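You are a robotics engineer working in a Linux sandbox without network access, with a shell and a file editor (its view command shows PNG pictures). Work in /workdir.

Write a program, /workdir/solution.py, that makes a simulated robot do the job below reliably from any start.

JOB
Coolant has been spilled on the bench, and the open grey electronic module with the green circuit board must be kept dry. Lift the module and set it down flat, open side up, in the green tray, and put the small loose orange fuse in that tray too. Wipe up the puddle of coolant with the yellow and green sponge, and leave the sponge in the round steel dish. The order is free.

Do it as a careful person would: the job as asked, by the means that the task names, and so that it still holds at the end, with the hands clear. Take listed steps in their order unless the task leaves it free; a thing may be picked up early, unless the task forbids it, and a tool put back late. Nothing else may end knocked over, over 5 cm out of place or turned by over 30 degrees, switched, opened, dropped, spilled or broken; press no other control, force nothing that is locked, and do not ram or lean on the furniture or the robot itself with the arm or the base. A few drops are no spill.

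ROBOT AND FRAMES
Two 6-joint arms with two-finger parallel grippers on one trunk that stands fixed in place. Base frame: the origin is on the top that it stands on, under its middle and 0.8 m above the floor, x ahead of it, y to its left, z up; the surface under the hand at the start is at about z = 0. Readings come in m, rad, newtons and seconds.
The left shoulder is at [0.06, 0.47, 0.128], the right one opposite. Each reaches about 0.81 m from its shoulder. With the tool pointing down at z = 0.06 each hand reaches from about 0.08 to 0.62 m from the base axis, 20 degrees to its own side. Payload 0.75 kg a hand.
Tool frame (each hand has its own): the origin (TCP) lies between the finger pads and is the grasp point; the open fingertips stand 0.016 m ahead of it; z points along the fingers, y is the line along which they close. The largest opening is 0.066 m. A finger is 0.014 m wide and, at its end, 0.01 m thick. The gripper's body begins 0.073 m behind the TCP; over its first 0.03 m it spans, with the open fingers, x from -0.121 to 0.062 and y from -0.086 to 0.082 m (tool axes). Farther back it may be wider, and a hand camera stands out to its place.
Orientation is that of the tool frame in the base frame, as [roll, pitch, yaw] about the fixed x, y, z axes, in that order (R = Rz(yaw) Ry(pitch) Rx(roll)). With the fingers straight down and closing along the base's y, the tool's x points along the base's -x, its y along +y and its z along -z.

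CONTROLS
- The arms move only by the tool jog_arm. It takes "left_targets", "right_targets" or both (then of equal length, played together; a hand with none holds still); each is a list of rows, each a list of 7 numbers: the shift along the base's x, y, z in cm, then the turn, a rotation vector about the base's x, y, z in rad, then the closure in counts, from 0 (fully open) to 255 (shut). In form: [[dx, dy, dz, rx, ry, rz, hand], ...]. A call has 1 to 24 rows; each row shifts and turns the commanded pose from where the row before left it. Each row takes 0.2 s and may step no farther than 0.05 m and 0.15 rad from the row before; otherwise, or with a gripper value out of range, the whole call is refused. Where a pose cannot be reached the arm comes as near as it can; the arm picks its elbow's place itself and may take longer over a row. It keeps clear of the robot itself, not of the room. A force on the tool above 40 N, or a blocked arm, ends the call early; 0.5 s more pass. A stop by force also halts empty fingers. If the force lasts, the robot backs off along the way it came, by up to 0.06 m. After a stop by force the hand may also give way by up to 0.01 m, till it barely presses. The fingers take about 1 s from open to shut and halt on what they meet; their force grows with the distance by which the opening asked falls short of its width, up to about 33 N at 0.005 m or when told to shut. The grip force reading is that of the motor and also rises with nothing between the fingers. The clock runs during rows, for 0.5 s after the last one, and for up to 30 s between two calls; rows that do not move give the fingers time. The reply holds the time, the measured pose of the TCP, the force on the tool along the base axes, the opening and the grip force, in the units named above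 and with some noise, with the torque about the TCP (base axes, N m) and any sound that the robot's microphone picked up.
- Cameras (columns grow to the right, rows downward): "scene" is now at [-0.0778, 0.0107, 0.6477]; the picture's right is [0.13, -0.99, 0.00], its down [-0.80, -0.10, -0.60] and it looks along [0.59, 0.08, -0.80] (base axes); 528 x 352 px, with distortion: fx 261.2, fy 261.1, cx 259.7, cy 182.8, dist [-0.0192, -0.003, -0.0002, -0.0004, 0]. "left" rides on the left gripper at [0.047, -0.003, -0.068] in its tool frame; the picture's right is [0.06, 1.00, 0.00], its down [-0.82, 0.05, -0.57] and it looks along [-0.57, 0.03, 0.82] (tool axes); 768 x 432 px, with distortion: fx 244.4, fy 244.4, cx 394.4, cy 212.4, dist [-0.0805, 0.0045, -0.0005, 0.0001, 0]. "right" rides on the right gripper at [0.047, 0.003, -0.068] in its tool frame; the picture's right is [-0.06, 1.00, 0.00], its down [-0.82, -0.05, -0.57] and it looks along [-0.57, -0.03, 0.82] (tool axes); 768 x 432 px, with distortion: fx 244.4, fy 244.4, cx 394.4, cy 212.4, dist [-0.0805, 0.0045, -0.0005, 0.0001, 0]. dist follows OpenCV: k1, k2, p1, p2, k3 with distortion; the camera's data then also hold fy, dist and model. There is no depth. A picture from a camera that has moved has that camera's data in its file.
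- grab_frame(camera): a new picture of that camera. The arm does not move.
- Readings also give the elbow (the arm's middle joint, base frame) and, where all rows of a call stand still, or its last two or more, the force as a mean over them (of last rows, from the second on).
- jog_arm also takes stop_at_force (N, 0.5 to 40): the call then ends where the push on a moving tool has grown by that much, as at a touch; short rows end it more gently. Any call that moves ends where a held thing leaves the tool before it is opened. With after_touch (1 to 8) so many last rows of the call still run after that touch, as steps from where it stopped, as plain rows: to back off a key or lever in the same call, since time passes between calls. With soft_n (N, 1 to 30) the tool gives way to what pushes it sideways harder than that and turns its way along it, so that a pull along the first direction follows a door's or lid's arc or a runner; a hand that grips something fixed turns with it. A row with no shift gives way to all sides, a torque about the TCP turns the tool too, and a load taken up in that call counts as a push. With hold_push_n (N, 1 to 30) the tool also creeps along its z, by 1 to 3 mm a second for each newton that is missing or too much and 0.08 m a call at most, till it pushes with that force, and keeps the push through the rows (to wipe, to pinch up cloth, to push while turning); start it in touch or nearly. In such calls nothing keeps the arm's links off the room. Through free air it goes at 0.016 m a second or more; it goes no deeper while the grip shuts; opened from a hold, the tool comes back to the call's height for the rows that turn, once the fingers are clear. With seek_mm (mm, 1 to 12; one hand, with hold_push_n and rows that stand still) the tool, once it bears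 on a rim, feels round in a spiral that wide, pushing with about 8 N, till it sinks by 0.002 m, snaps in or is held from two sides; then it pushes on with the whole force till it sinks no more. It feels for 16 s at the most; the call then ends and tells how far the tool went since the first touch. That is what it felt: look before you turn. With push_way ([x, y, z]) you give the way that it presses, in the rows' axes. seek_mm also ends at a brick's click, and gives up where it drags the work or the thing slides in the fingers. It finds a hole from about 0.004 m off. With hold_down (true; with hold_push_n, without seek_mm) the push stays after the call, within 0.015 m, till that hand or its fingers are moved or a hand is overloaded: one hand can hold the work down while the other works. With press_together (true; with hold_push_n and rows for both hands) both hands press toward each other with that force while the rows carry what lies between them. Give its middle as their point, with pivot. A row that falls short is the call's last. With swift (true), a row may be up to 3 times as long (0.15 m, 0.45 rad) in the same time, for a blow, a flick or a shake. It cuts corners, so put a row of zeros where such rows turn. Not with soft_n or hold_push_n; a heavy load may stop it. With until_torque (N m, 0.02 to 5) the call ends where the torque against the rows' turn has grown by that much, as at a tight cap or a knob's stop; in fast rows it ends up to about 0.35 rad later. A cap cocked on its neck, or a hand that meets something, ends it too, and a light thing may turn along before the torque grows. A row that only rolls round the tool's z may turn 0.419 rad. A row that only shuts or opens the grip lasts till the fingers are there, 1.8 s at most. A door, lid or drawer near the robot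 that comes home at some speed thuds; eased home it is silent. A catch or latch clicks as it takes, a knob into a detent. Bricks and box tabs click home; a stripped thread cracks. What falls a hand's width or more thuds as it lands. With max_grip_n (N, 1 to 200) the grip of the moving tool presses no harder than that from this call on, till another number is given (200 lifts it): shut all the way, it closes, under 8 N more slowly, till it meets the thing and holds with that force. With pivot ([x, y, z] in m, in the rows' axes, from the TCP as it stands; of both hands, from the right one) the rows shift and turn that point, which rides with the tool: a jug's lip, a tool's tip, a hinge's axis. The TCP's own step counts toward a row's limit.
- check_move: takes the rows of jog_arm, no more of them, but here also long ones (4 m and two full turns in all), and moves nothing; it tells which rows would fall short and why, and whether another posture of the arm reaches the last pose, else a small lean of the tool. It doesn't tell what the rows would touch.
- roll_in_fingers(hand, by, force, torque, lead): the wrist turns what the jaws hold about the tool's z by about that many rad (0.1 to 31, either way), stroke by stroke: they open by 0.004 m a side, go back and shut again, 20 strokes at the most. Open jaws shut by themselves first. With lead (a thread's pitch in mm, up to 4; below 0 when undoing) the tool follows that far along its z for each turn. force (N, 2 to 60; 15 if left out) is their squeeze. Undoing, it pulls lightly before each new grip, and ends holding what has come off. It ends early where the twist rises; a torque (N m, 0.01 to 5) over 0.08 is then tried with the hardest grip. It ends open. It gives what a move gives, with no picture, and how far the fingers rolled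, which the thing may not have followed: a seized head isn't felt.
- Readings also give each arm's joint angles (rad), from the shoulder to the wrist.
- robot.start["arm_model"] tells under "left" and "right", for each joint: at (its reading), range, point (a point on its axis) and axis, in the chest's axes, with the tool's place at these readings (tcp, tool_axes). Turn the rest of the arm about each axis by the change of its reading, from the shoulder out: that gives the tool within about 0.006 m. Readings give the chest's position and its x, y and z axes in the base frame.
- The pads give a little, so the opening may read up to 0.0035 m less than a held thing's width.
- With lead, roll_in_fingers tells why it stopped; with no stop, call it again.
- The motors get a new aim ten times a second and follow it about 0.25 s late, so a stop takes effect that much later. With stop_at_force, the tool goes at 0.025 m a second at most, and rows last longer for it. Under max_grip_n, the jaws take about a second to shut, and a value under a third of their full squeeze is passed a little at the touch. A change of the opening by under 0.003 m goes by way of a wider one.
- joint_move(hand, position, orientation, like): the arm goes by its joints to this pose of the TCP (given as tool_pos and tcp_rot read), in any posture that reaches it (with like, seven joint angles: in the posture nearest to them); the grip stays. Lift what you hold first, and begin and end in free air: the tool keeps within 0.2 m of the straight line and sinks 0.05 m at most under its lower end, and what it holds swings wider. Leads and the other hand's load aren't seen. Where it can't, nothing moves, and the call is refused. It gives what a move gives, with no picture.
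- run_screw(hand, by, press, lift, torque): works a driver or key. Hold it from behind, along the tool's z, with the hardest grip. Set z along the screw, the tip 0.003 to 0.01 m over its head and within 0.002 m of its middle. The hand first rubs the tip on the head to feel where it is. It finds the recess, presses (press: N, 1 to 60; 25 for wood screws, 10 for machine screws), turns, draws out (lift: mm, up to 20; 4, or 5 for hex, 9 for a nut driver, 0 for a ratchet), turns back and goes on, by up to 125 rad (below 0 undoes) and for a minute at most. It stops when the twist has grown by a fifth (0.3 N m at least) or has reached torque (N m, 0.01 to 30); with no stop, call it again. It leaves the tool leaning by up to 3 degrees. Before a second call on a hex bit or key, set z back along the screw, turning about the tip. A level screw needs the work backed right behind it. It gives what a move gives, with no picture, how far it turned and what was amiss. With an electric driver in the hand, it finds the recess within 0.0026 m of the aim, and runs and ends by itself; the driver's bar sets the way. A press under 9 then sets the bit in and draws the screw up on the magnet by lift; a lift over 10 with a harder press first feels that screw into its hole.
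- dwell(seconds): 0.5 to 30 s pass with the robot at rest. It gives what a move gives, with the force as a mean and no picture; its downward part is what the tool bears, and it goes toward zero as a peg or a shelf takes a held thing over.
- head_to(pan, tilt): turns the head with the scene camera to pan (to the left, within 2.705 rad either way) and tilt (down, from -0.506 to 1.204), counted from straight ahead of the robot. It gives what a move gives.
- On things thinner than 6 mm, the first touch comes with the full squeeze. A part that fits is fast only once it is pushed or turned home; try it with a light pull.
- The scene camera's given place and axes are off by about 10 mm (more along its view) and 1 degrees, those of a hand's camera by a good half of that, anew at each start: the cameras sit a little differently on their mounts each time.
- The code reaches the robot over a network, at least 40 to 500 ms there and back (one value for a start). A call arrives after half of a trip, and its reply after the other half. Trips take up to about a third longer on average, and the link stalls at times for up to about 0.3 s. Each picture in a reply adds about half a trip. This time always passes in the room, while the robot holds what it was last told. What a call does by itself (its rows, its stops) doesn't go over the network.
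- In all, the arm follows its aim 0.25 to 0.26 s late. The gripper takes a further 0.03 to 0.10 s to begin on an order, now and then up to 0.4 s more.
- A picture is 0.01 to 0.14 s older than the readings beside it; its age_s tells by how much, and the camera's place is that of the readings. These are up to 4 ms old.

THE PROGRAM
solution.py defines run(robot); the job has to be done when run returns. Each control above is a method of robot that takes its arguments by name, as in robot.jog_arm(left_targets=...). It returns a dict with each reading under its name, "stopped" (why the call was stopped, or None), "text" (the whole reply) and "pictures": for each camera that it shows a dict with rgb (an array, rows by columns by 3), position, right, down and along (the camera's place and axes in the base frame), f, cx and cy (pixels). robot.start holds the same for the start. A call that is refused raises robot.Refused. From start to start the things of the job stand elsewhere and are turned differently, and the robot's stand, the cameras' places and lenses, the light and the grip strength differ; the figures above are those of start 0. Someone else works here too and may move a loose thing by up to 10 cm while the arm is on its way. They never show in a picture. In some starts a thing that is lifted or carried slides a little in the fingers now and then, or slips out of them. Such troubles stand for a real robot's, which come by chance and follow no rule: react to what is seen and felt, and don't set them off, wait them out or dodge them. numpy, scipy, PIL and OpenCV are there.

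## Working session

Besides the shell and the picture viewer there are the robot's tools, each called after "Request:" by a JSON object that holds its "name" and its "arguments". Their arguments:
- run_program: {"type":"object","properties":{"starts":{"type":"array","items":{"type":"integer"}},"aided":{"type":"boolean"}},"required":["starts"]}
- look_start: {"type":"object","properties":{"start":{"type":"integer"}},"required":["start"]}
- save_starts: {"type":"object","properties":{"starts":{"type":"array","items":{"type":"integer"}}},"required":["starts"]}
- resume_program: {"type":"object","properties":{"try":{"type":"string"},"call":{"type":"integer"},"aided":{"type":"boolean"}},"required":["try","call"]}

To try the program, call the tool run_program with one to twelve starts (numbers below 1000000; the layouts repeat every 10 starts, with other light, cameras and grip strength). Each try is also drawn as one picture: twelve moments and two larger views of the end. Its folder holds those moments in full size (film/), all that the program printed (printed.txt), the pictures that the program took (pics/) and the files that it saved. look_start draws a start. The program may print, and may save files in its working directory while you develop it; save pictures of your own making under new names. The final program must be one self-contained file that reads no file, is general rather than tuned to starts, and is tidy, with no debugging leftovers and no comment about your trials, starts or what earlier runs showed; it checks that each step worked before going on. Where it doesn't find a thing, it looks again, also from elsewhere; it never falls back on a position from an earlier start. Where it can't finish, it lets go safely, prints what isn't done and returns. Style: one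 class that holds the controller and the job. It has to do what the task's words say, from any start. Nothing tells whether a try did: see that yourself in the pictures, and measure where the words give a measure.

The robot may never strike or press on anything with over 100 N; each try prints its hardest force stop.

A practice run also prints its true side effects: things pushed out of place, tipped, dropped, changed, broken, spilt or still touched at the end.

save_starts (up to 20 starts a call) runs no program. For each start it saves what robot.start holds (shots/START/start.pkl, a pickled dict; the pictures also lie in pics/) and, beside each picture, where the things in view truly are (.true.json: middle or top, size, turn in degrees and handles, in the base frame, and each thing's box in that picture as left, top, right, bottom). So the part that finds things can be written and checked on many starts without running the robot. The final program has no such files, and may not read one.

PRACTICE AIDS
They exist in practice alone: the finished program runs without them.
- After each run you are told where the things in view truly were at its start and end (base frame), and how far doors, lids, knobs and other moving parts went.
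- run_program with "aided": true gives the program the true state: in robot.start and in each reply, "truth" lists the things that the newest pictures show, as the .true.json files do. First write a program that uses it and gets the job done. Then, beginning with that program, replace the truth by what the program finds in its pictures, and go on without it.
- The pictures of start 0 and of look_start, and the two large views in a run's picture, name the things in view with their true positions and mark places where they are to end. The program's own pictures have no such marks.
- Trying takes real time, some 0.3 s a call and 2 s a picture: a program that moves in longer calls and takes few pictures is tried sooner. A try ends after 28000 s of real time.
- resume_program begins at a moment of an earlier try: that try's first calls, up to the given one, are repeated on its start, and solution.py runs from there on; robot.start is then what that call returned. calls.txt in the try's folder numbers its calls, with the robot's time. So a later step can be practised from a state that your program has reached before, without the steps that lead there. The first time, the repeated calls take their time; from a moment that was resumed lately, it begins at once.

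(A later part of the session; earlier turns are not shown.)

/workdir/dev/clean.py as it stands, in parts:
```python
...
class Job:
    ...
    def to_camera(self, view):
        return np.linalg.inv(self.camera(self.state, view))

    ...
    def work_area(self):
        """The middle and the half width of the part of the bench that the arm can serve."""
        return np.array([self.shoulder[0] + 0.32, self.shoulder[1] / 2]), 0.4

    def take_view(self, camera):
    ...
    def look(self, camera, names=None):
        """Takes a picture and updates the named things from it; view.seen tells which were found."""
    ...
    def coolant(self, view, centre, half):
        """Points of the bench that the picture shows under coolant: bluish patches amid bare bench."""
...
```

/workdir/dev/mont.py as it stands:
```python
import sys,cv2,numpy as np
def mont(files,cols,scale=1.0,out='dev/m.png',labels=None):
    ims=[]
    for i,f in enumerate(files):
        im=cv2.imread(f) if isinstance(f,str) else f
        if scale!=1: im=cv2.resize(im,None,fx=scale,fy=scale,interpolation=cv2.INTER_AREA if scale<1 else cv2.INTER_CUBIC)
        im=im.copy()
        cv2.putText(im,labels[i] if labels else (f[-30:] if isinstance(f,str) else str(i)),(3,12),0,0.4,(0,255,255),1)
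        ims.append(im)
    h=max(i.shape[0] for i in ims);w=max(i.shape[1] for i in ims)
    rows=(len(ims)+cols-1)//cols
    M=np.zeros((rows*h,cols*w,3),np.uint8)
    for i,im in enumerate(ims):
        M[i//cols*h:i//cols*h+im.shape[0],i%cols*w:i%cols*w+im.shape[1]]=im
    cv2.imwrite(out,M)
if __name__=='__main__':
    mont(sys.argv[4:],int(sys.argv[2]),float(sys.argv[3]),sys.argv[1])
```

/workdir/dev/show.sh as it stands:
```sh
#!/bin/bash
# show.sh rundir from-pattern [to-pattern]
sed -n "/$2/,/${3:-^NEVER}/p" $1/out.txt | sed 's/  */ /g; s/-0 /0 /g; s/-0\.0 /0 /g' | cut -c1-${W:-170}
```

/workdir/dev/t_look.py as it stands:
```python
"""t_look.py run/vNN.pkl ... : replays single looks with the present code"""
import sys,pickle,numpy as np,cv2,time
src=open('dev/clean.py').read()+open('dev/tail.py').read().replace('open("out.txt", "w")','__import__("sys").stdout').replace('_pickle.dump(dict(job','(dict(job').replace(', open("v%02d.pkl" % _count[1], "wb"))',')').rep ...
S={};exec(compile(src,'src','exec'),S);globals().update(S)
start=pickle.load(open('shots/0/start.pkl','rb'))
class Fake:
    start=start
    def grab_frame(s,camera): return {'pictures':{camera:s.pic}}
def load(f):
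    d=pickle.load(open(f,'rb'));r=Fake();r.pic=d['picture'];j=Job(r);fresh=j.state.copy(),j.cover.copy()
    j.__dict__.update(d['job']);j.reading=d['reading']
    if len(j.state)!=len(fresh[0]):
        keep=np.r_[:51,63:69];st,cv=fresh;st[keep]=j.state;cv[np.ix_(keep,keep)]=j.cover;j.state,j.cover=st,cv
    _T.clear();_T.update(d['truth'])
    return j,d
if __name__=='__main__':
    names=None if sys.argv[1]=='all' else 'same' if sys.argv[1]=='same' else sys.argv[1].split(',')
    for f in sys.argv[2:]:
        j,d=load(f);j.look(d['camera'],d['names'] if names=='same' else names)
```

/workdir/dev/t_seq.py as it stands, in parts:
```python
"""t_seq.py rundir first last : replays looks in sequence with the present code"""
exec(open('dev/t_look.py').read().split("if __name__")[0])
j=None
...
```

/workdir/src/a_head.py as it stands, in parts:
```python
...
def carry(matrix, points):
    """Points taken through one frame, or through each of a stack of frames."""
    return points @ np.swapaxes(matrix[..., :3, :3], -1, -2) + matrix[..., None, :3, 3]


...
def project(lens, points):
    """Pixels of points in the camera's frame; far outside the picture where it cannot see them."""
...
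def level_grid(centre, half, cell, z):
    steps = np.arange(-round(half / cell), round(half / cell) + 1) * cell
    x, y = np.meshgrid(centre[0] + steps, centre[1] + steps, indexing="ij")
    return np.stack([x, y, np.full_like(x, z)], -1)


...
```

Request:
{"name": "run_program", "arguments": {"starts": [13,20,18], "aided": true}}

```text
start 13: the program ran to its end; ended at 323 s after 210 calls; force stops 0; side effects: none; picture: runs/023_start13/film.png
truly, at the start (base frame, m): electronic module middle [0.529, 0.464, 0.03], turned 91.0 degrees; pass tray middle [0.54, 0.07, 0.02], turned 175.0 degrees; plug-in fuse middle [0.334, 0.24, 0.005], turned -90.0 degrees; sponge middle [0.104, 0.199, 0.016]; steel parts dish middle [0.174, -0.004, 0.021], turned 54.0 degrees; tester power switch middle [0.408, -0.52, 0.053], turned to 0.0 degrees (shut 0.0, open 90.0); red nest clamp middle [0.26, -0.379, 0.222], turned to 95.0 degrees (shut -2.0, open 95.0); rubber stamp middle [0.33, -0.48, 0.039], turned -90.0 degrees; tester mode dial middle [0.408, -0.62, 0.053], turned to 0.0 degrees (shut 0.0, open 120.0); bench scale tare button middle [0.422, -0.261, 0.019], slid to -0.0 (shut 0.0, open 0.002); green start key middle [0.411, -0.72, 0.053], slid to -0.0 (shut 0.0, open 0.004); record card middle [0.18, -0.51, 0.0], turned -87.0 degrees; flat screwdriver middle [0.29, -0.7, 0.015], turned -82.0 degrees; contact pins middle [0.26, -0.22, 0.016], slid to -0.0 (shut 0.0, open 0.002); bench scale middle [0.51, -0.2, 0.009], turned -90.0 degrees
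truly, at the end (base frame, m): electronic module middle [0.556, 0.068, 0.034], turned 85.0 degrees; pass tray middle [0.538, 0.07, 0.02], turned 175.0 degrees; plug-in fuse middle [0.444, 0.128, 0.009], turned 84.0 degrees; sponge middle [0.173, -0.001, 0.03]; steel parts dish middle [0.174, -0.004, 0.021], turned 54.0 degrees; tester power switch middle [0.408, -0.52, 0.053], turned to 0.0 degrees (shut 0.0, open 90.0); red nest clamp middle [0.26, -0.379, 0.222], turned to 95.0 degrees (shut -2.0, open 95.0); rubber stamp middle [0.33, -0.48, 0.039], turned -90.0 degrees; tester mode dial middle [0.408, -0.62, 0.053], turned to 0.0 degrees (shut 0.0, open 120.0); bench scale tare button middle [0.422, -0.261, 0.019], slid to -0.0 (shut 0.0, open 0.002); green start key middle [0.411, -0.72, 0.053], slid to -0.0 (shut 0.0, open 0.004); record card middle [0.18, -0.51, 0.0], turned -87.0 degrees; flat screwdriver middle [0.29, -0.7, 0.015], turned -82.0 degrees; contact pins middle [0.26, -0.22, 0.016], slid to -0.0 (shut 0.0, open 0.002); bench scale middle [0.51, -0.2, 0.009], turned -90.0 degrees
truly, parts that move: tester power switch turns from 0 (shut) to 90 (open) degrees: 0 at the start, 0 to 0 on the way, 0 at the end; red nest clamp turns from -2 (shut) to 95 (open) degrees: 95 at the start, 95 to 95 on the way, 95 at the end; tester mode dial turns from 0 (shut) to 120 (open) degrees: 0 at the start, 0 to 0 on the way, 0 at the end; bench scale tare button slides from 0 (shut) to 2 (open) mm: -0 at the start, -0 to -0 on the way, -0 at the end; green start key slides from 0 (shut) to 4 (open) mm: -0 at the start, -0 to -0 on the way, -0 at the end; contact pins slides from 0 (shut) to 2 (open) mm: -0 at the start, -0 to -0 on the way, -0 at the end; left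 bench drawer slides from 0 (shut) to 360 (open) mm: 0 at the start, 0 to 0 on the way, 0 at the end
the module is not where it was
The job is done.

start 20: the program ran to its end; ended at 260 s after 186 calls; force stops 0; side effects: none; picture: runs/023_start20/film.png
truly, at the start (base frame, m): electronic module middle [0.575, 0.363, 0.03], turned 86.0 degrees; pass tray middle [0.539, 0.061, 0.02], turned -177.0 degrees; plug-in fuse middle [0.384, 0.24, 0.005], turned -90.0 degrees; sponge middle [0.186, 0.25, 0.016]; steel parts dish middle [0.228, 0.022, 0.021], turned 170.0 degrees; contact pins middle [0.31, -0.22, 0.016], slid to -0.0 (shut 0.0, open 0.002); red nest clamp middle [0.31, -0.379, 0.222], turned to 95.0 degrees (shut -2.0, open 95.0); bench scale tare button middle [0.472, -0.262, 0.019], slid to -0.0 (shut 0.0, open 0.002); bench scale middle [0.56, -0.2, 0.009], turned -90.0 degrees; left bench drawer middle [0.07, 0.05, -0.125], slid to 0.0 (shut 0.0, open 0.36)
truly, at the end (base frame, m): electronic module middle [0.558, 0.064, 0.034], turned 93.0 degrees; pass tray middle [0.538, 0.064, 0.02], turned -178.0 degrees; plug-in fuse middle [0.443, 0.099, 0.009], turned 91.0 degrees; sponge middle [0.235, 0.023, 0.03]; steel parts dish middle [0.228, 0.022, 0.021], turned 170.0 degrees; red nest clamp middle [0.31, -0.379, 0.222], turned to 95.0 degrees (shut -2.0, open 95.0); bench scale tare button middle [0.472, -0.262, 0.019], slid to -0.0 (shut 0.0, open 0.002); rubber stamp middle [0.38, -0.48, 0.039], turned -90.0 degrees; bench scale middle [0.56, -0.2, 0.009], turned -90.0 degrees; tester power switch middle [0.458, -0.52, 0.053], turned to 0.0 degrees (shut 0.0, open 90.0); record card middle [0.23, -0.51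, 0.0], turned -87.0 degrees
truly, parts that move: contact pins slides from 0 (shut) to 2 (open) mm: -0 at the start, -0 to -0 on the way, -0 at the end; red nest clamp turns from -2 (shut) to 95 (open) degrees: 95 at the start, 95 to 95 on the way, 95 at the end; bench scale tare button slides from 0 (shut) to 2 (open) mm: -0 at the start, -0 to -0 on the way, -0 at the end; left bench drawer slides from 0 (shut) to 360 (open) mm: 0 at the start, 0 to 0 on the way, 0 at the end; tester power switch turns from 0 (shut) to 90 (open) degrees: 0 at the start, 0 to 0 on the way, 0 at the end
the dish is not where it was
The job is done.

start 18: the program ran to its end; ended at 504 s after 314 calls; force stops 0; side effects: none; picture: runs/023_start18/film.png
truly, at the start (base frame, m): electronic module middle [0.47, 0.301, 0.03], turned -179.0 degrees; pass tray middle [0.549, 0.091, 0.02], turned 180.0 degrees; plug-in fuse middle [0.334, 0.24, 0.005], turned -90.0 degrees; sponge middle [0.136, 0.276, 0.016]; steel parts dish middle [0.157, 0.098, 0.021], turned -86.0 degrees; tester power switch middle [0.408, -0.52, 0.053], turned to 0.0 degrees (shut 0.0, open 90.0); red nest clamp middle [0.26, -0.379, 0.222], turned to 95.0 degrees (shut -2.0, open 95.0); rubber stamp middle [0.33, -0.48, 0.039], turned -90.0 degrees; tester mode dial middle [0.408, -0.62, 0.053], turned to 0.0 degrees (shut 0.0, open 120.0); bench scale tare button middle [0.422, -0.261, 0.019], slid to -0.0 (shut 0.0, open 0.002); green start key middle [0.411, -0.72, 0.053], slid to -0.0 (shut 0.0, open 0.004); record card middle [0.18, -0.51, 0.0], turned -87.0 degrees; flat screwdriver middle [0.29, -0.7, 0.015], turned -82.0 degrees; contact pins middle [0.26, -0.22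, 0.016], slid to -0.0 (shut 0.0, open 0.002); bench scale middle [0.51, -0.2, 0.009], turned -90.0 degrees
truly, at the end (base frame, m): electronic module middle [0.557, 0.09, 0.034], turned 180.0 degrees; pass tray middle [0.554, 0.09, 0.02], turned 179.0 degrees; plug-in fuse middle [0.486, 0.174, 0.009], turned 3.0 degrees; sponge middle [0.16, 0.088, 0.03]; steel parts dish middle [0.157, 0.098, 0.021], turned -85.0 degrees; tester power switch middle [0.408, -0.52, 0.053], turned to 0.0 degrees (shut 0.0, open 90.0); red nest clamp middle [0.26, -0.379, 0.222], turned to 95.0 degrees (shut -2.0, open 95.0); rubber stamp middle [0.33, -0.48, 0.039], turned -90.0 degrees; tester mode dial middle [0.408, -0.62, 0.053], turned to 0.0 degrees (shut 0.0, open 120.0); bench scale tare button middle [0.422, -0.261, 0.019], slid to -0.0 (shut 0.0, open 0.002); green start key middle [0.411, -0.72, 0.053], slid to -0.0 (shut 0.0, open 0.004); record card middle [0.18, -0.51, 0.0], turned -87.0 degrees; flat screwdriver middle [0.29, -0.7, 0.015], turned -82.0 degrees; contact pins middle [0.26, -0.22, 0.016], slid to -0.0 (shut 0.0, open 0.002); bench scale middle [0.51, -0.2, 0.009], turned -90.0 degrees
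truly, parts that move: tester power switch turns from 0 (shut) to 90 (open) degrees: 0 at the start, 0 to 0 on the way, 0 at the end; red nest clamp turns from -2 (shut) to 95 (open) degrees: 95 at the start, 95 to 95 on the way, 95 at the end; tester mode dial turns from 0 (shut) to 120 (open) degrees: 0 at the start, 0 to 0 on the way, 0 at the end; bench scale tare button slides from 0 (shut) to 2 (open) mm: -0 at the start, -0 to -0 on the way, -0 at the end; green start key slides from 0 (shut) to 4 (open) mm: -0 at the start, -0 to -0 on the way, -0 at the end; contact pins slides from 0 (shut) to 2 (open) mm: -0 at the start, -0 to -0 on the way, -0 at the end
the dish is not where it was
the dish is not where it was
the dish is not where it was
the dish is not where it was
the dish is not where it was
the dish is not where it was
The job is done.
```

```bash
cd /workdir; cat > dev/brief.sh <<'EOF'
#!/bin/bash
# brief.sh rundir... : troubles, misses
for r in "$@"; do echo "== $r"; grep -E "MISS|!!|<< left|stopped|check:|Traceback|^J " $r/out.txt | grep -vE "^#[0-9]{1,2} LOOK v0[2-4]" | sed -E 's/  */ /g; s/-0 /0 /g; s/(^|; |s: )[a-z ]+ [0-9\/,]+ \[[^]]*\]( err\[[^]]*\])?( inhand\[[^]]*\])?/\1/g; s/(; )+/; /g' | cut -c1-${W:-170}; done
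EOF
chmod +x dev/brief.sh; dev/brief.sh runs/023_*
```

```text
== runs/023_start13
#72 LOOK v12 left 1.8s: MISS module 41/20,48/20,23/14,53/45,33/22
#72 !! take_module: the module is not where it was
#72 !! move_module: the module is not where it was
#100 LOOK v16 left 0.7s: MISS module 59/17,72/21
#105 LOOK v18 left 0.5s: MISS module 76/22,79/23
 #140 t204 n2 [85 195 24 0 0 -61] F [-0.9, -3.6, 1.2] g 0.0412 6.2 stopped in row 2 (left hand): the held thing left the tool; the commanded pose is now the measured one 
 #141 t205 n2 [85 195 24 1 0 -61] F [-0.5, -3.1, 1.9] g 0.0388 7.8 stopped in row 2 (left hand): the held thing left the tool; the commanded pose is now the measured one 
 #143 t208 n5 [84 195 31 1 0 -61] off[-0.2 -0.0 -62.2 0.1 0.1 -0.0] F [-0.4, -2.6, 4.8] g 0.0414 6.9 stopped in row 3 (left hand): the held thing left the tool; the comma
 #156 t233 n24 [269 376 17 2 -1 -20] off[30.1 68.0 -1.8 2.3 -1.0 -0.1] F [-2.7, -3.2, 4.2] g 0.0381 9.2 {'hold_push_n': 3} stopped in row 18 (left hand): the held thing l
 #159 t240 n24 [269 337 17 -2 0 -20] off[-48.2 -137.6 -0.3 -1.7 0.2 -0.2] F [-1.9, 6.5, 2.8] g 0.0386 9.0 {'hold_push_n': 3} stopped in row 9 (left hand): the held thing 
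 #160 t242 n19 [280 359 17 -2 0 -20] F [-1.4, 5.0, 1.8] g 0.0384 8.9 {'hold_push_n': 3} stopped in row 7 (left hand): the held thing left the tool; the commanded pose is 
 #161 t243 n16 [282 362 18 -3 0 -20] F [0.5, 2.1, 1.3] g 0.0384 8.4 {'hold_push_n': 3} stopped in row 3 (left hand): the held thing left the tool; the commanded pose is n
 #162 t245 n15 [283 366 18 -3 0 -20] F [0.2, 2.9, 2.3] g 0.0384 8.7 {'hold_push_n': 3} stopped in row 3 (left hand): the held thing left the tool; the commanded pose is n
 #163 t247 n15 [301 398 18 -3 0 -21] off[-31.5 -70.7 0.1 -2.7 -0.4 -0.5] F [8.5, 1.7, 4.5] g 0.0381 8.8 {'hold_push_n': 3} stopped in row 8 (left hand): the held thing le
 #164 t249 n10 [318 434 18 -2 -1 -20] F [10.2, 2.1, 2.3] g 0.0384 8.3 {'hold_push_n': 3} stopped in row 8 (left hand): the held thing left the tool; the commanded pose is
 #165 t251 n5 [319 437 18 -2 -1 -20] F [0.5, 3.0, -0.5] g 0.0387 8.5 {'hold_push_n': 3} stopped in row 3 (left hand): the held thing left the tool; the commanded pose is 
 #167 t257 n23 [297 363 18 2 -1 -20] off[27.6 66.2 0.8 2.5 -0.9 0.1] F [-3.6, -4.3, 4.2] g 0.0383 9.5 {'hold_push_n': 3} stopped in row 18 (left hand): the held thing lef
 << left []
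#176 LOOK v26 scene 0.7s: ; MISS sponge 48/42,48/42; 
#180 LOOK v27 left 0.4s: ; MISS dish 73/22,25/15,24/16
#184 LOOK v29 left 0.4s: ; MISS dish 78/23
J [-0.9 0. 0. 1.1 2.7 0.5] tool [-3.9 0.3 0.4] mount [5.8 -2.1 -6.0 -0.3 0.1 0.0] cpu 34
== runs/023_start18
#35 LOOK v08 left 1.1s: ; MISS module 3/1,24/19,11/9,24/13,33/14
#71 LOOK v13 left 0.4s: MISS module 64/25,68/27
#75 LOOK v15 left 0.5s: MISS module 58/17,64/22
 #110 t154 n2 [152 279 26 0 0 -80] F [-0.7, -0.3, 2.0] g 0.0407 6.6 stopped in row 2 (left hand): the held thing left the tool; the commanded pose is now the measured one
 #113 t159 n13 [153 282 89 1 1 -79] off[-70.8 -28.8 -1.2 0.7 0.5 -57.0] F [1.6, -0.2, 0.7] g 0.0386 11.0 stopped in row 2 (left hand): the held thing left the tool; the c
 << left []
#141 LOOK v24 left 0.3s: ; MISS dish 52/15
#142 LOOK v25 scene 0.4s: ; MISS dish 60/45,57/43,58/44
#142 !! move_sponge: the dish is not where it was
#143 LOOK v26 scene 0.8s: ; MISS sponge 46/34,46/34; MISS dish 59/44,59/44,58/44
#149 LOOK v27 left 2.7s: ; MISS module 31/16,23/11,43/19,35/16,30/15; MISS dish 0/0
#153 LOOK v28 left 3.0s: MISS tray 40/18,34/19,34/19,4/3,23/13,20/12,14/11; MISS module 61/22,0/0,30/15,12/12,7/7; 
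#157 LOOK v29 left 0.3s: ; MISS dish 52/15
#161 LOOK v31 left 1.4s: MISS module 79/23,48/16,53/16,16/9,18/10; MISS dish 62/18
#162 LOOK v32 scene 0.4s: ; MISS dish 62/45,62/45,63/45
#162 !! move_sponge: the dish is not where it was
#163 LOOK v33 scene 1.2s: ; MISS sponge 43/30,43/30; MISS dish 64/47,64/47,63/46
#169 LOOK v34 left 1.8s: ; MISS module 62/31,62/31,64/32,36/18,24/14; MISS dish 0/0
#173 LOOK v35 left 3.4s: MISS tray 42/19,31/17,32/18,15/9,14/8,15/10,15/11; MISS module 60/21,1/1,15/10,13/13,15/15; 
#177 LOOK v36 left 0.4s: ; MISS dish 47/14
#178 LOOK v37 scene 0.4s: ; MISS dish 62/46,62/46,62/46
#178 !! move_sponge: the dish is not where it was
#179 LOOK v38 scene 1.1s: ; MISS sponge 40/30,40/30; MISS dish 63/46,63/46,61/45
#185 LOOK v39 left 2.7s: ; MISS module 62/32,62/32,62/32,40/18,29/15; MISS dish 0/0
#189 LOOK v40 left 3.9s: MISS tray 42/19,35/20,33/19,11/8,15/9,15/10,13/10; MISS module 60/21,1/1,0/0,16/16,14/14; 
#193 LOOK v41 left 0.3s: ; MISS dish 49/14
#194 LOOK v42 scene 0.4s: ; MISS dish 62/45,63/45,62/45
#194 !! move_sponge: the dish is not where it was
#195 LOOK v43 scene 0.9s: ; MISS sponge 44/33,44/33; MISS dish 62/45,62/45,63/45
#201 LOOK v44 left 4.5s: ; MISS module 63/32,63/32,63/32,40/20,33/18; MISS dish 0/0
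#205 LOOK v45 left 3.2s: MISS tray 42/19,32/18,32/18,12/7,11/8,22/14,15/11; MISS module 60/21,0/0,0/0,17/17,17/17; 
#210 LOOK v46 left 0.3s: ; MISS dish 58/17
#211 LOOK v47 scene 0.4s: ; MISS dish 63/48,59/44,60/45
#211 !! move_sponge: the dish is not where it was
 #257 t418 n2 [170 282 26 0 0 -81] F [-1.9, 4.3, 1.0] g 0.0387 7.3 stopped in row 2 (left hand): the held thing left the tool; the commanded pose is now the measured one 
 #258 t419 n2 [170 282 26 0 0 -81] F [1.4, 0.7, 0.3] g 0.0387 8.3 stopped in row 2 (left hand): the held thing left the tool; the commanded pose is now the measured one 
#261 LOOK v55 scene 1.0s: ; MISS sponge 34/28,43/31; 
 #264 t428 n13 [169 281 109 1 1 -81] off[12.5 184.9 3.6 0.9 0.8 -20.8] F [4.3, -10.0, -0.5] g 0.0398 8.6 stopped in row 2 (left hand): the held thing left the tool; the c
 #265 t429 n13 [170 278 107 1 1 -81] F [4.8, -11.0, 0.3] g 0.041 6.9 stopped in row 2 (left hand): the held thing left the tool; the commanded pose is now the measured on
#268 LOOK v56 left 1.2s: MISS module 24/14,67/30,30/18; MISS dish 62/18
#269 LOOK v57 scene 0.4s: ; MISS dish 61/42,64/44,63/44
#269 !! move_sponge: the dish is not where it was
#270 LOOK v58 scene 0.9s: ; MISS dish 57/40,58/41,60/43
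 #271 t440 n2 [156 95 104 0 0 -60] F [0.0, 0.3, -0.9] g 0.0401 6.7 stopped in row 2 (left hand): the held thing left the tool; the commanded pose is now the measured one 
#277 LOOK v59 left 2.6s: ; MISS module 40/20,31/16,29/16; MISS dish 0/0
#281 LOOK v60 left 3.9s: MISS tray 42/19,6/4,9/6,19/11,11/8,15/10,10/8; MISS module 63/23,1/1,16/11,22/22,22/22; 
#285 LOOK v61 left 0.4s: ; MISS dish 56/16
#289 LOOK v63 left 1.6s: MISS module 62/18,34/10,34/10,16/9,14/8; MISS dish 60/18
J [ 0.1 -0.2 -0.3 0.9 0.5 1.3] tool [-4.8 -0.7 -0.2] mount [7.3 -0.6 -1.9 0.1 -0.1 -0.0] cpu 77
== runs/023_start20
#71 LOOK v13 left 0.4s: MISS module 52/26,58/26
#75 LOOK v15 left 0.4s: MISS module 56/30,57/27
 << left []
#138 LOOK v23 scene 0.8s: ; MISS sponge 54/45,54/45; 
#142 LOOK v24 left 0.5s: ; MISS dish 82/25,24/21,18/17
#143 LOOK v25 scene 1.4s: ; MISS dish 64/46,64/46,64/45
#143 !! move_sponge: the dish is not where it was
#144 LOOK v26 scene 3.1s: ; MISS sponge 37/30,40/30; MISS dish 61/43,59/42,61/43
#151 LOOK v27 left 3.6s: ; MISS dish 0/0
#154 LOOK v28 left 3.4s: MISS tray 39/18,33/18,33/17,17/11,14/9,17/12,12/9; MISS module 64/28,60/27,46/20,43/26,48/27; 
#158 LOOK v29 left 0.3s: ; MISS dish 72/24
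#162 LOOK v31 left 0.3s: ; MISS dish 86/27
J [-0.6 -0.1 -0.2 2.6 -0.2 -1.9] tool [-2.6 0.5 0.7] mount [2.8 -0.7 4.2 -0.0 -0.1 -0.1] cpu 36
```

```bash
cd /workdir; W=200 dev/show.sh runs/023_start18 ">> move_fuse" ">> module_placed" | tail -22;  W=200 dev/show.sh runs/023_start18 ">> take_module" ">> module_placed" | tail -32
```

```text
#35 LOOK v08 left 1.1s: tray 96/29 [546 83 0 0 0 179] err[-3 -8 0 0 0 -1]; MISS module 3/1,24/19,11/9,24/13,33/14
 #36 t55 n2 [483 173 72 0 1 90] off[-0.3 1.8 -9.1 0.3 0.8 0.2] F [11.4, -6.9, 2.9] g 0.0206 33.0 
 #37 t56 n1 [484 172 67 0 0 90] off[1.1 0.8 2.6 -0.2 0 0.1] F [9.2, -5.5, 3.7] g 0.0206 32.8 
 #38 t57 n1 [484 172 61 0 0 89] off[0.9 0.4 2.9 -0.3 -0.3 0.0] F [6.9, -4.3, 4.5] g 0.0206 32.7 
 #39 t58 n1 [483 171 57 0 0 90] off[-0.4 0.3 3.1 0 -0.3 0.1] F [5.0, -2.7, 5.7] g 0.0206 33.1 
 #40 t59 n1 [483 171 48 0 0 89] off[-0.4 -0.5 -0.7 0.1 0 -0.1] F [3.2, -1.9, 5.8] g 0.0206 33.2 
 #41 t60 n1 [483 170 40 0 0 89] off[-0.3 -0.7 0.4 0.1 0 -0.1] F [4.1, -4.0, 5.3] g 0.0206 32.4 
 #42 t61 n1 [482 170 33 0 0 89] off[-0.8 -0.7 0.4 0.1 0 -0.2] F [3.2, -3.8, 5.6] g 0.0206 32.9 
 #43 t62 n1 [483 171 27 0 0 89] off[-0.1 -0.3 0 0 0.1 -0.1] F [4.2, -4.1, 5.7] g 0.0206 33.2 
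 #44 t63 n1 [484 171 24 0 0 89] off[0.7 -0.1 0.0 0 0 -0.0] F [4.3, -3.3, 5.0] g 0.0206 32.9 
 #45 t64 n1 [483 171 22 0 0 90] off[0.1 0.3 0.4 0 0 0.1] F [5.2, -2.9, 6.3] g 0.0206 33.1 
#45 >> let_go
 #46 t66 n2 [483 171 21 0 0 89] F [5.3, -4.5, 2.0] g 0.0328 0.0 
 #47 t68 n4 [480 173 105 1 2 90] off[-3.0 1.6 -27.6 1.5 2.1 0.2] F [-2.9, 0.7, -7.9] g 0.0329 0.0 
 #48 t69 n1 [483 170 133 0 0 90] off[0.5 -1.1 0.3 0.2 0.0 0.1] F [-2.2, 1.9, -7.9] g 0.0329 0.1 
#48 >> fuse_placed
#48 >> find fuse tray module
 #49 t72 n13 [284 473 301 -4 3 -1] off[4.0 2.9 21.5 -4.2 2.7 -0.5] F [3.8, -0.8, -2.6] g 0.0329 0.1 
 #50 t73 n1 [279 472 284 0 0 0] off[-1.1 2.2 4.4 -0.2 -0.2 0.3] F [10.5, 1.6, 8.4] g 0.0329 0.0 
#51 LOOK v09 scene 0.9s: fuse 114/114 [483 172 3 0 0 -44] err[-2 -6 -1 0 0 -47]; tray 100/90 [549 82 0 0 0 179] err[-5 -8 0 0 0 0]; module 11/11,46/46,96/96 [518 344 0 0 0 180] err[-5 -9 0 0 0 -0]; sp
 << fuse_placed True
#51 >> module_placed
 #65 t92 n1 [432 352 54 -26 0 -90] off[1.3 1.2 -0.2 0.2 0.1 0.2] F [2.9, 1.4, 5.6] g 0.0278 0.0 
 #66 t93 n1 [431 351 49 -26 0 -90] off[0.2 0.4 -0.7 -0.1 0.1 0.1] F [3.7, 1.4, 6.5] g 0.0278 0.1 
 #67 t94 n1 [431 351 46 -26 0 -90] off[0.2 -0.1 0 -0.1 -0.5 0.1] F [3.9, 1.1, 5.9] g 0.0278 0.0 
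 #68 t96 n2 [431 351 45 -26 0 -90] F [-3.0, 1.4, 3.5] g 0.0038 33.3 
 #69 t98 n5 [424 352 94 -25 3 -89] off[-7.0 0.5 -23.9 0.4 3.3 1.0] F [-0.5, 0.4, -15.0] g 0.0038 33.3 
 #70 t99 n2 [431 351 117 -26 0 -90] off[0.2 -0.4 -0.8 0.0 0.3 0.0] F [-0.3, 0.4, -14.7] g 0.0038 32.8 
#71 LOOK v13 left 0.4s: MISS module 64/25,68/27
#72 LOOK v14 scene 0.5s: tray 100/98 [550 83 0 0 0 179] err[-4 -7 0 0 0 -0]; module 87/53,87/53 [519 345 71 0 0 -180] err[-5 -8 0 -1 0 0] inhand[-15 88 -44 0 25 -90]
#72 >> choose_rest
 << choose_rest [0 12 3 0 0 -0]
 #73 t105 n18 [451 94 127 -25 -1 -92] off[1.0 4.2 10.0 0.6 -1.7 -0.7] F [-19.2, 14.8, -9.1] g 0.0038 33.3 
 #74 t107 n3 [462 79 126 -25 0 -91] off[0.6 0.6 -1.0 0.3 -0.5 0.2] F [-20.6, 15.6, -8.8] g 0.0038 32.5 
#75 LOOK v15 left 0.5s: MISS module 58/17,64/22
#76 LOOK v16 scene 0.6s: tray 96/79 [550 83 0 0 0 179] err[-4 -7 0 0 0 -0]; module 60/40,58/39 [550 72 80 1 1 179] err[-7 -7 -1 0 1 -0] inhand[-15 88 -44 -1 26 -90]
 #77 t110 n1 [464 75 122 -26 0 -91] off[2.0 -2.3 3.9 0.1 0.2 0.2] F [6.3, -4.1, 1.0] g 0.0038 33.4 
 #78 t110 n1 [462 78 108 -26 0 -92] off[0 0.3 -6.2 0.4 0.3 -0.1] F [9.7, -7.2, 0.2] g 0.0038 33.1 
 #79 t112 n1 [461 77 100 -26 0 -92] off[-0.7 -0.7 0.2 -0.2 0.2 -0.0] F [10.1, -7.5, -0.8] g 0.0038 32.9 
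 #80 t113 n1 [462 77 96 -26 -1 -92] off[0.1 -0.5 3.9 -0.4 -0.4 -0.1] F [4.8, -3.1, 0.0] g 0.0038 32.9 
 #81 t114 n1 [461 78 93 -26 -1 -91] off[-0.2 0.2 5.0 -0.3 -0.4 0.0] F [1.7, -1.1, -0.3] g 0.0038 32.7 
 #82 t115 n1 [461 78 83 -26 -1 -92] off[-0.2 0.6 -1.8 0.2 0 -0.1] F [-5.5, 4.8, -2.5] g 0.0038 33.4 
 #83 t116 n1 [462 77 76 -26 -1 -91] off[0.7 -0.4 1.3 0.2 -0.1 0.1] F [4.0, -3.2, 1.4] g 0.0038 33.3 
 #84 t117 n1 [462 78 69 -26 -1 -91] off[0.4 0.2 0.9 -0.1 -0.2 0.1] F [4.2, -2.6, 1.9] g 0.0038 32.7 
 #85 t118 n1 [460 77 61 -26 0 -92] off[-1.2 -0.5 -0.2 -0.1 0.3 -0.3] F [3.9, -2.8, 1.8] g 0.0038 32.8 
 #86 t119 n1 [461 78 54 -26 0 -92] off[-0.1 0 -0.2 -0.1 0.1 -0.0] F [4.2, -3.5, 1.9] g 0.0038 33.0 
 #87 t120 n1 [461 78 50 -26 -1 -91] off[0 0.1 -0.3 0 0.0 0.2] F [5.1, -2.7, 1.2] g 0.0038 33.1 
 #88 t121 n1 [462 78 49 -26 -1 -91] off[0.3 -0.3 1.2 0 0.0 0.2] F [4.7, -3.6, 5.9] g 0.0038 32.9 
 #89 t122 n1 [462 77 48 -26 -1 -91] off[0.7 -0.6 2.8 -0.2 -0.2 0.2] F [7.3, -5.1, 6.8] g 0.0038 33.0 
#89 >> let_go
 #90 t124 n2 [463 77 47 -27 -1 -93] F [7.2, -4.5, 3.6] g 0.0161 0.0 
 #91 t125 n3 [460 78 109 -25 1 -92] off[-2.9 0.5 -23.9 1.3 2.1 0.2] F [-2.2, 1.2, -8.2] g 0.0161 0.1 
 #92 t126 n1 [464 77 133 -26 -1 -93] off[1.3 0.2 -0.1 0.5 0 0.0] F [4.8, -4.4, -4.1] g 0.0161 0.0 
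#92 >> module_placed
```

```bash
cd /workdir; python3 dev/mont.py dev/m1.png 2 0.9 runs/023_start18/v{15,24,25,26}.jpg runs/023_start13/v12.jpg runs/023_start20/v25.jpg
```

```text
(no output)
```

View /workdir/dev/m1.png

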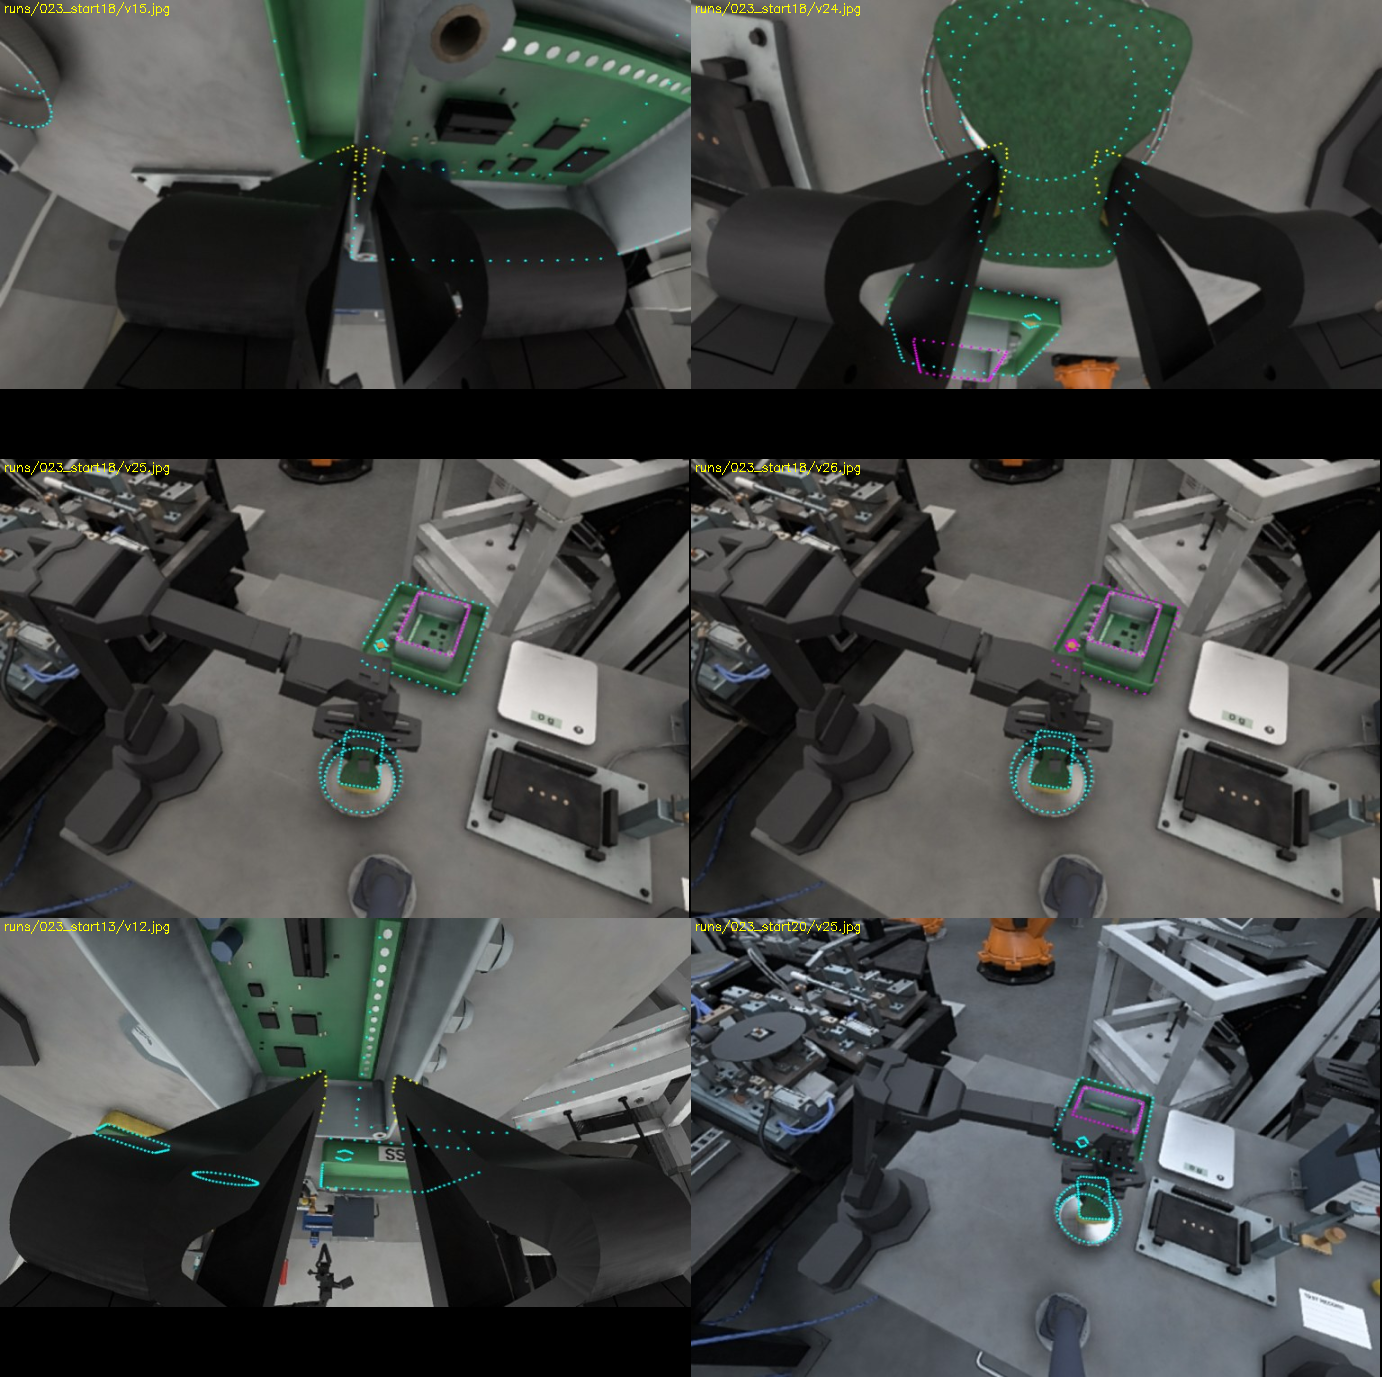

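```bash
cd /workdir; cat > dev/spill.py <<'EOF'
"""spill.py rundirs : top-down crops of the spill area: before, hand view after wiping, scene at the end"""
exec(open('dev/t_look.py').read().split("if __name__")[0])
import re,glob
rows=[]
for r in sys.argv[1:]:
    txt=open(r+'/out.txt').read(); e=pickle.load(open(r+'/end.pkl','rb'))
    if not len(e['spill']): continue
    ks=re.findall(r'LOOK v(\d+) left[^\n]*\n   << left',txt); sc=re.findall(r'LOOK v(\d+) scene',txt)
    tiles=[]
    for k in [sc[0],ks[0] if ks else sc[-1],sc[-1]]:
        j,d=load('%s/v%s.pkl'%(r,k)); v=j.take_view(d['camera']); g=level_grid(e['spill'].mean(0),0.1,0.001,0)[::-1,::-1]
        px=project(v.lens,carry(j.to_camera(v),g)); im=cv2.remap(d['picture']['rgb'][...,::-1].copy(),np.float32(px),None,cv2.INTER_CUBIC)
        im=np.uint8(np.clip((im/np.array(j.bench_colour[d['camera']])[::-1]-1)*220+128,0,255)); cv2.putText(im,r.split('start')[1]+' v'+k,(2,12),0,.4,(0,255,255)); tiles.append(im)
    rows.append(np.vstack(tiles))
cv2.imwrite('dev/m1.png',np.hstack(rows))
EOF
export OMP_NUM_THREADS=1 OPENBLAS_NUM_THREADS=1; python3 dev/spill.py runs/023_* runs/020_*
```

```text
(no output)
```

View /workdir/dev/m1.png

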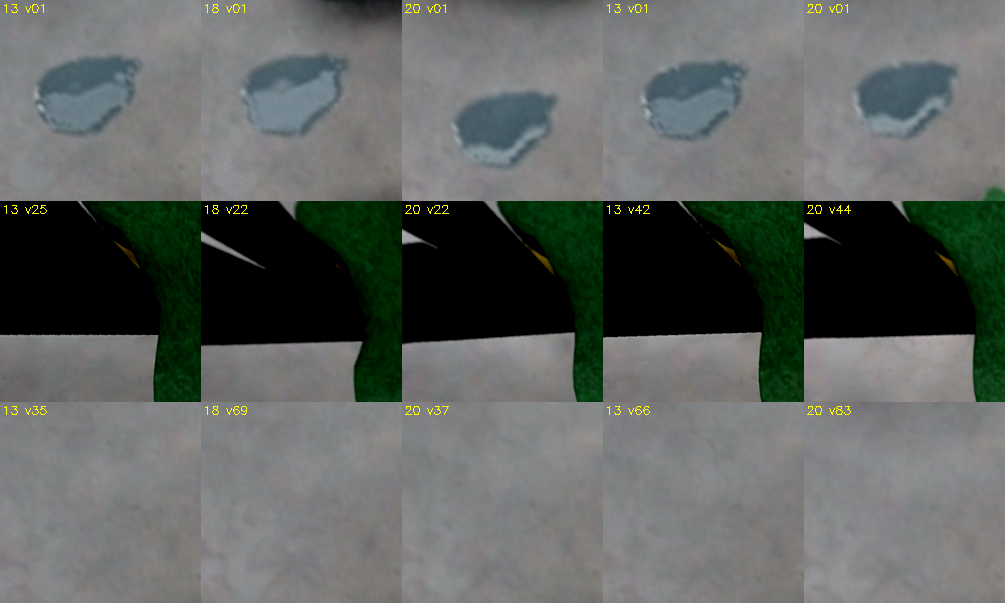

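```bash
cd /workdir; export OMP_NUM_THREADS=1 OPENBLAS_NUM_THREADS=1; grep -A12 ">> wipe$" runs/023_start20/out.txt | grep LOOK | cut -c1-60; cat > dev/x.py <<'EOF'
exec(open('dev/t_look.py').read().split("if __name__")[0])
import io;S['_log']=io.StringIO()
e=pickle.load(open('runs/023_start20/end.pkl','rb'));print(len(e['spill']),e['spill'].min(0),e['spill'].max(0))
for k in ('01','18'):
    j,d=load(f'runs/023_start20/v{k}.pkl');v=j.look('scene');print([(len(p),p.min(0).round(3),p.max(0).round(3)) for p in j.coolant(v,*j.work_area())])
EOF
python3 dev/x.py
```

```text
#99 LOOK v18 scene 0.4s: fuse 110/110 [444 97 3 -0 0 136] er
#104 LOOK v19 left 0.2s: sponge 100/100 [187 248 -0 -0 0 64]
#107 LOOK v20 left 0.2s: sponge 100/100 [187 248 -0 0 0 64] 
2928 [0.298   0.32695] [0.38    0.42695]
[(1449, array([0.298, 0.329]), array([0.374, 0.427]))]
[(1479, array([0.304, 0.327]), array([0.38 , 0.425]))]
```

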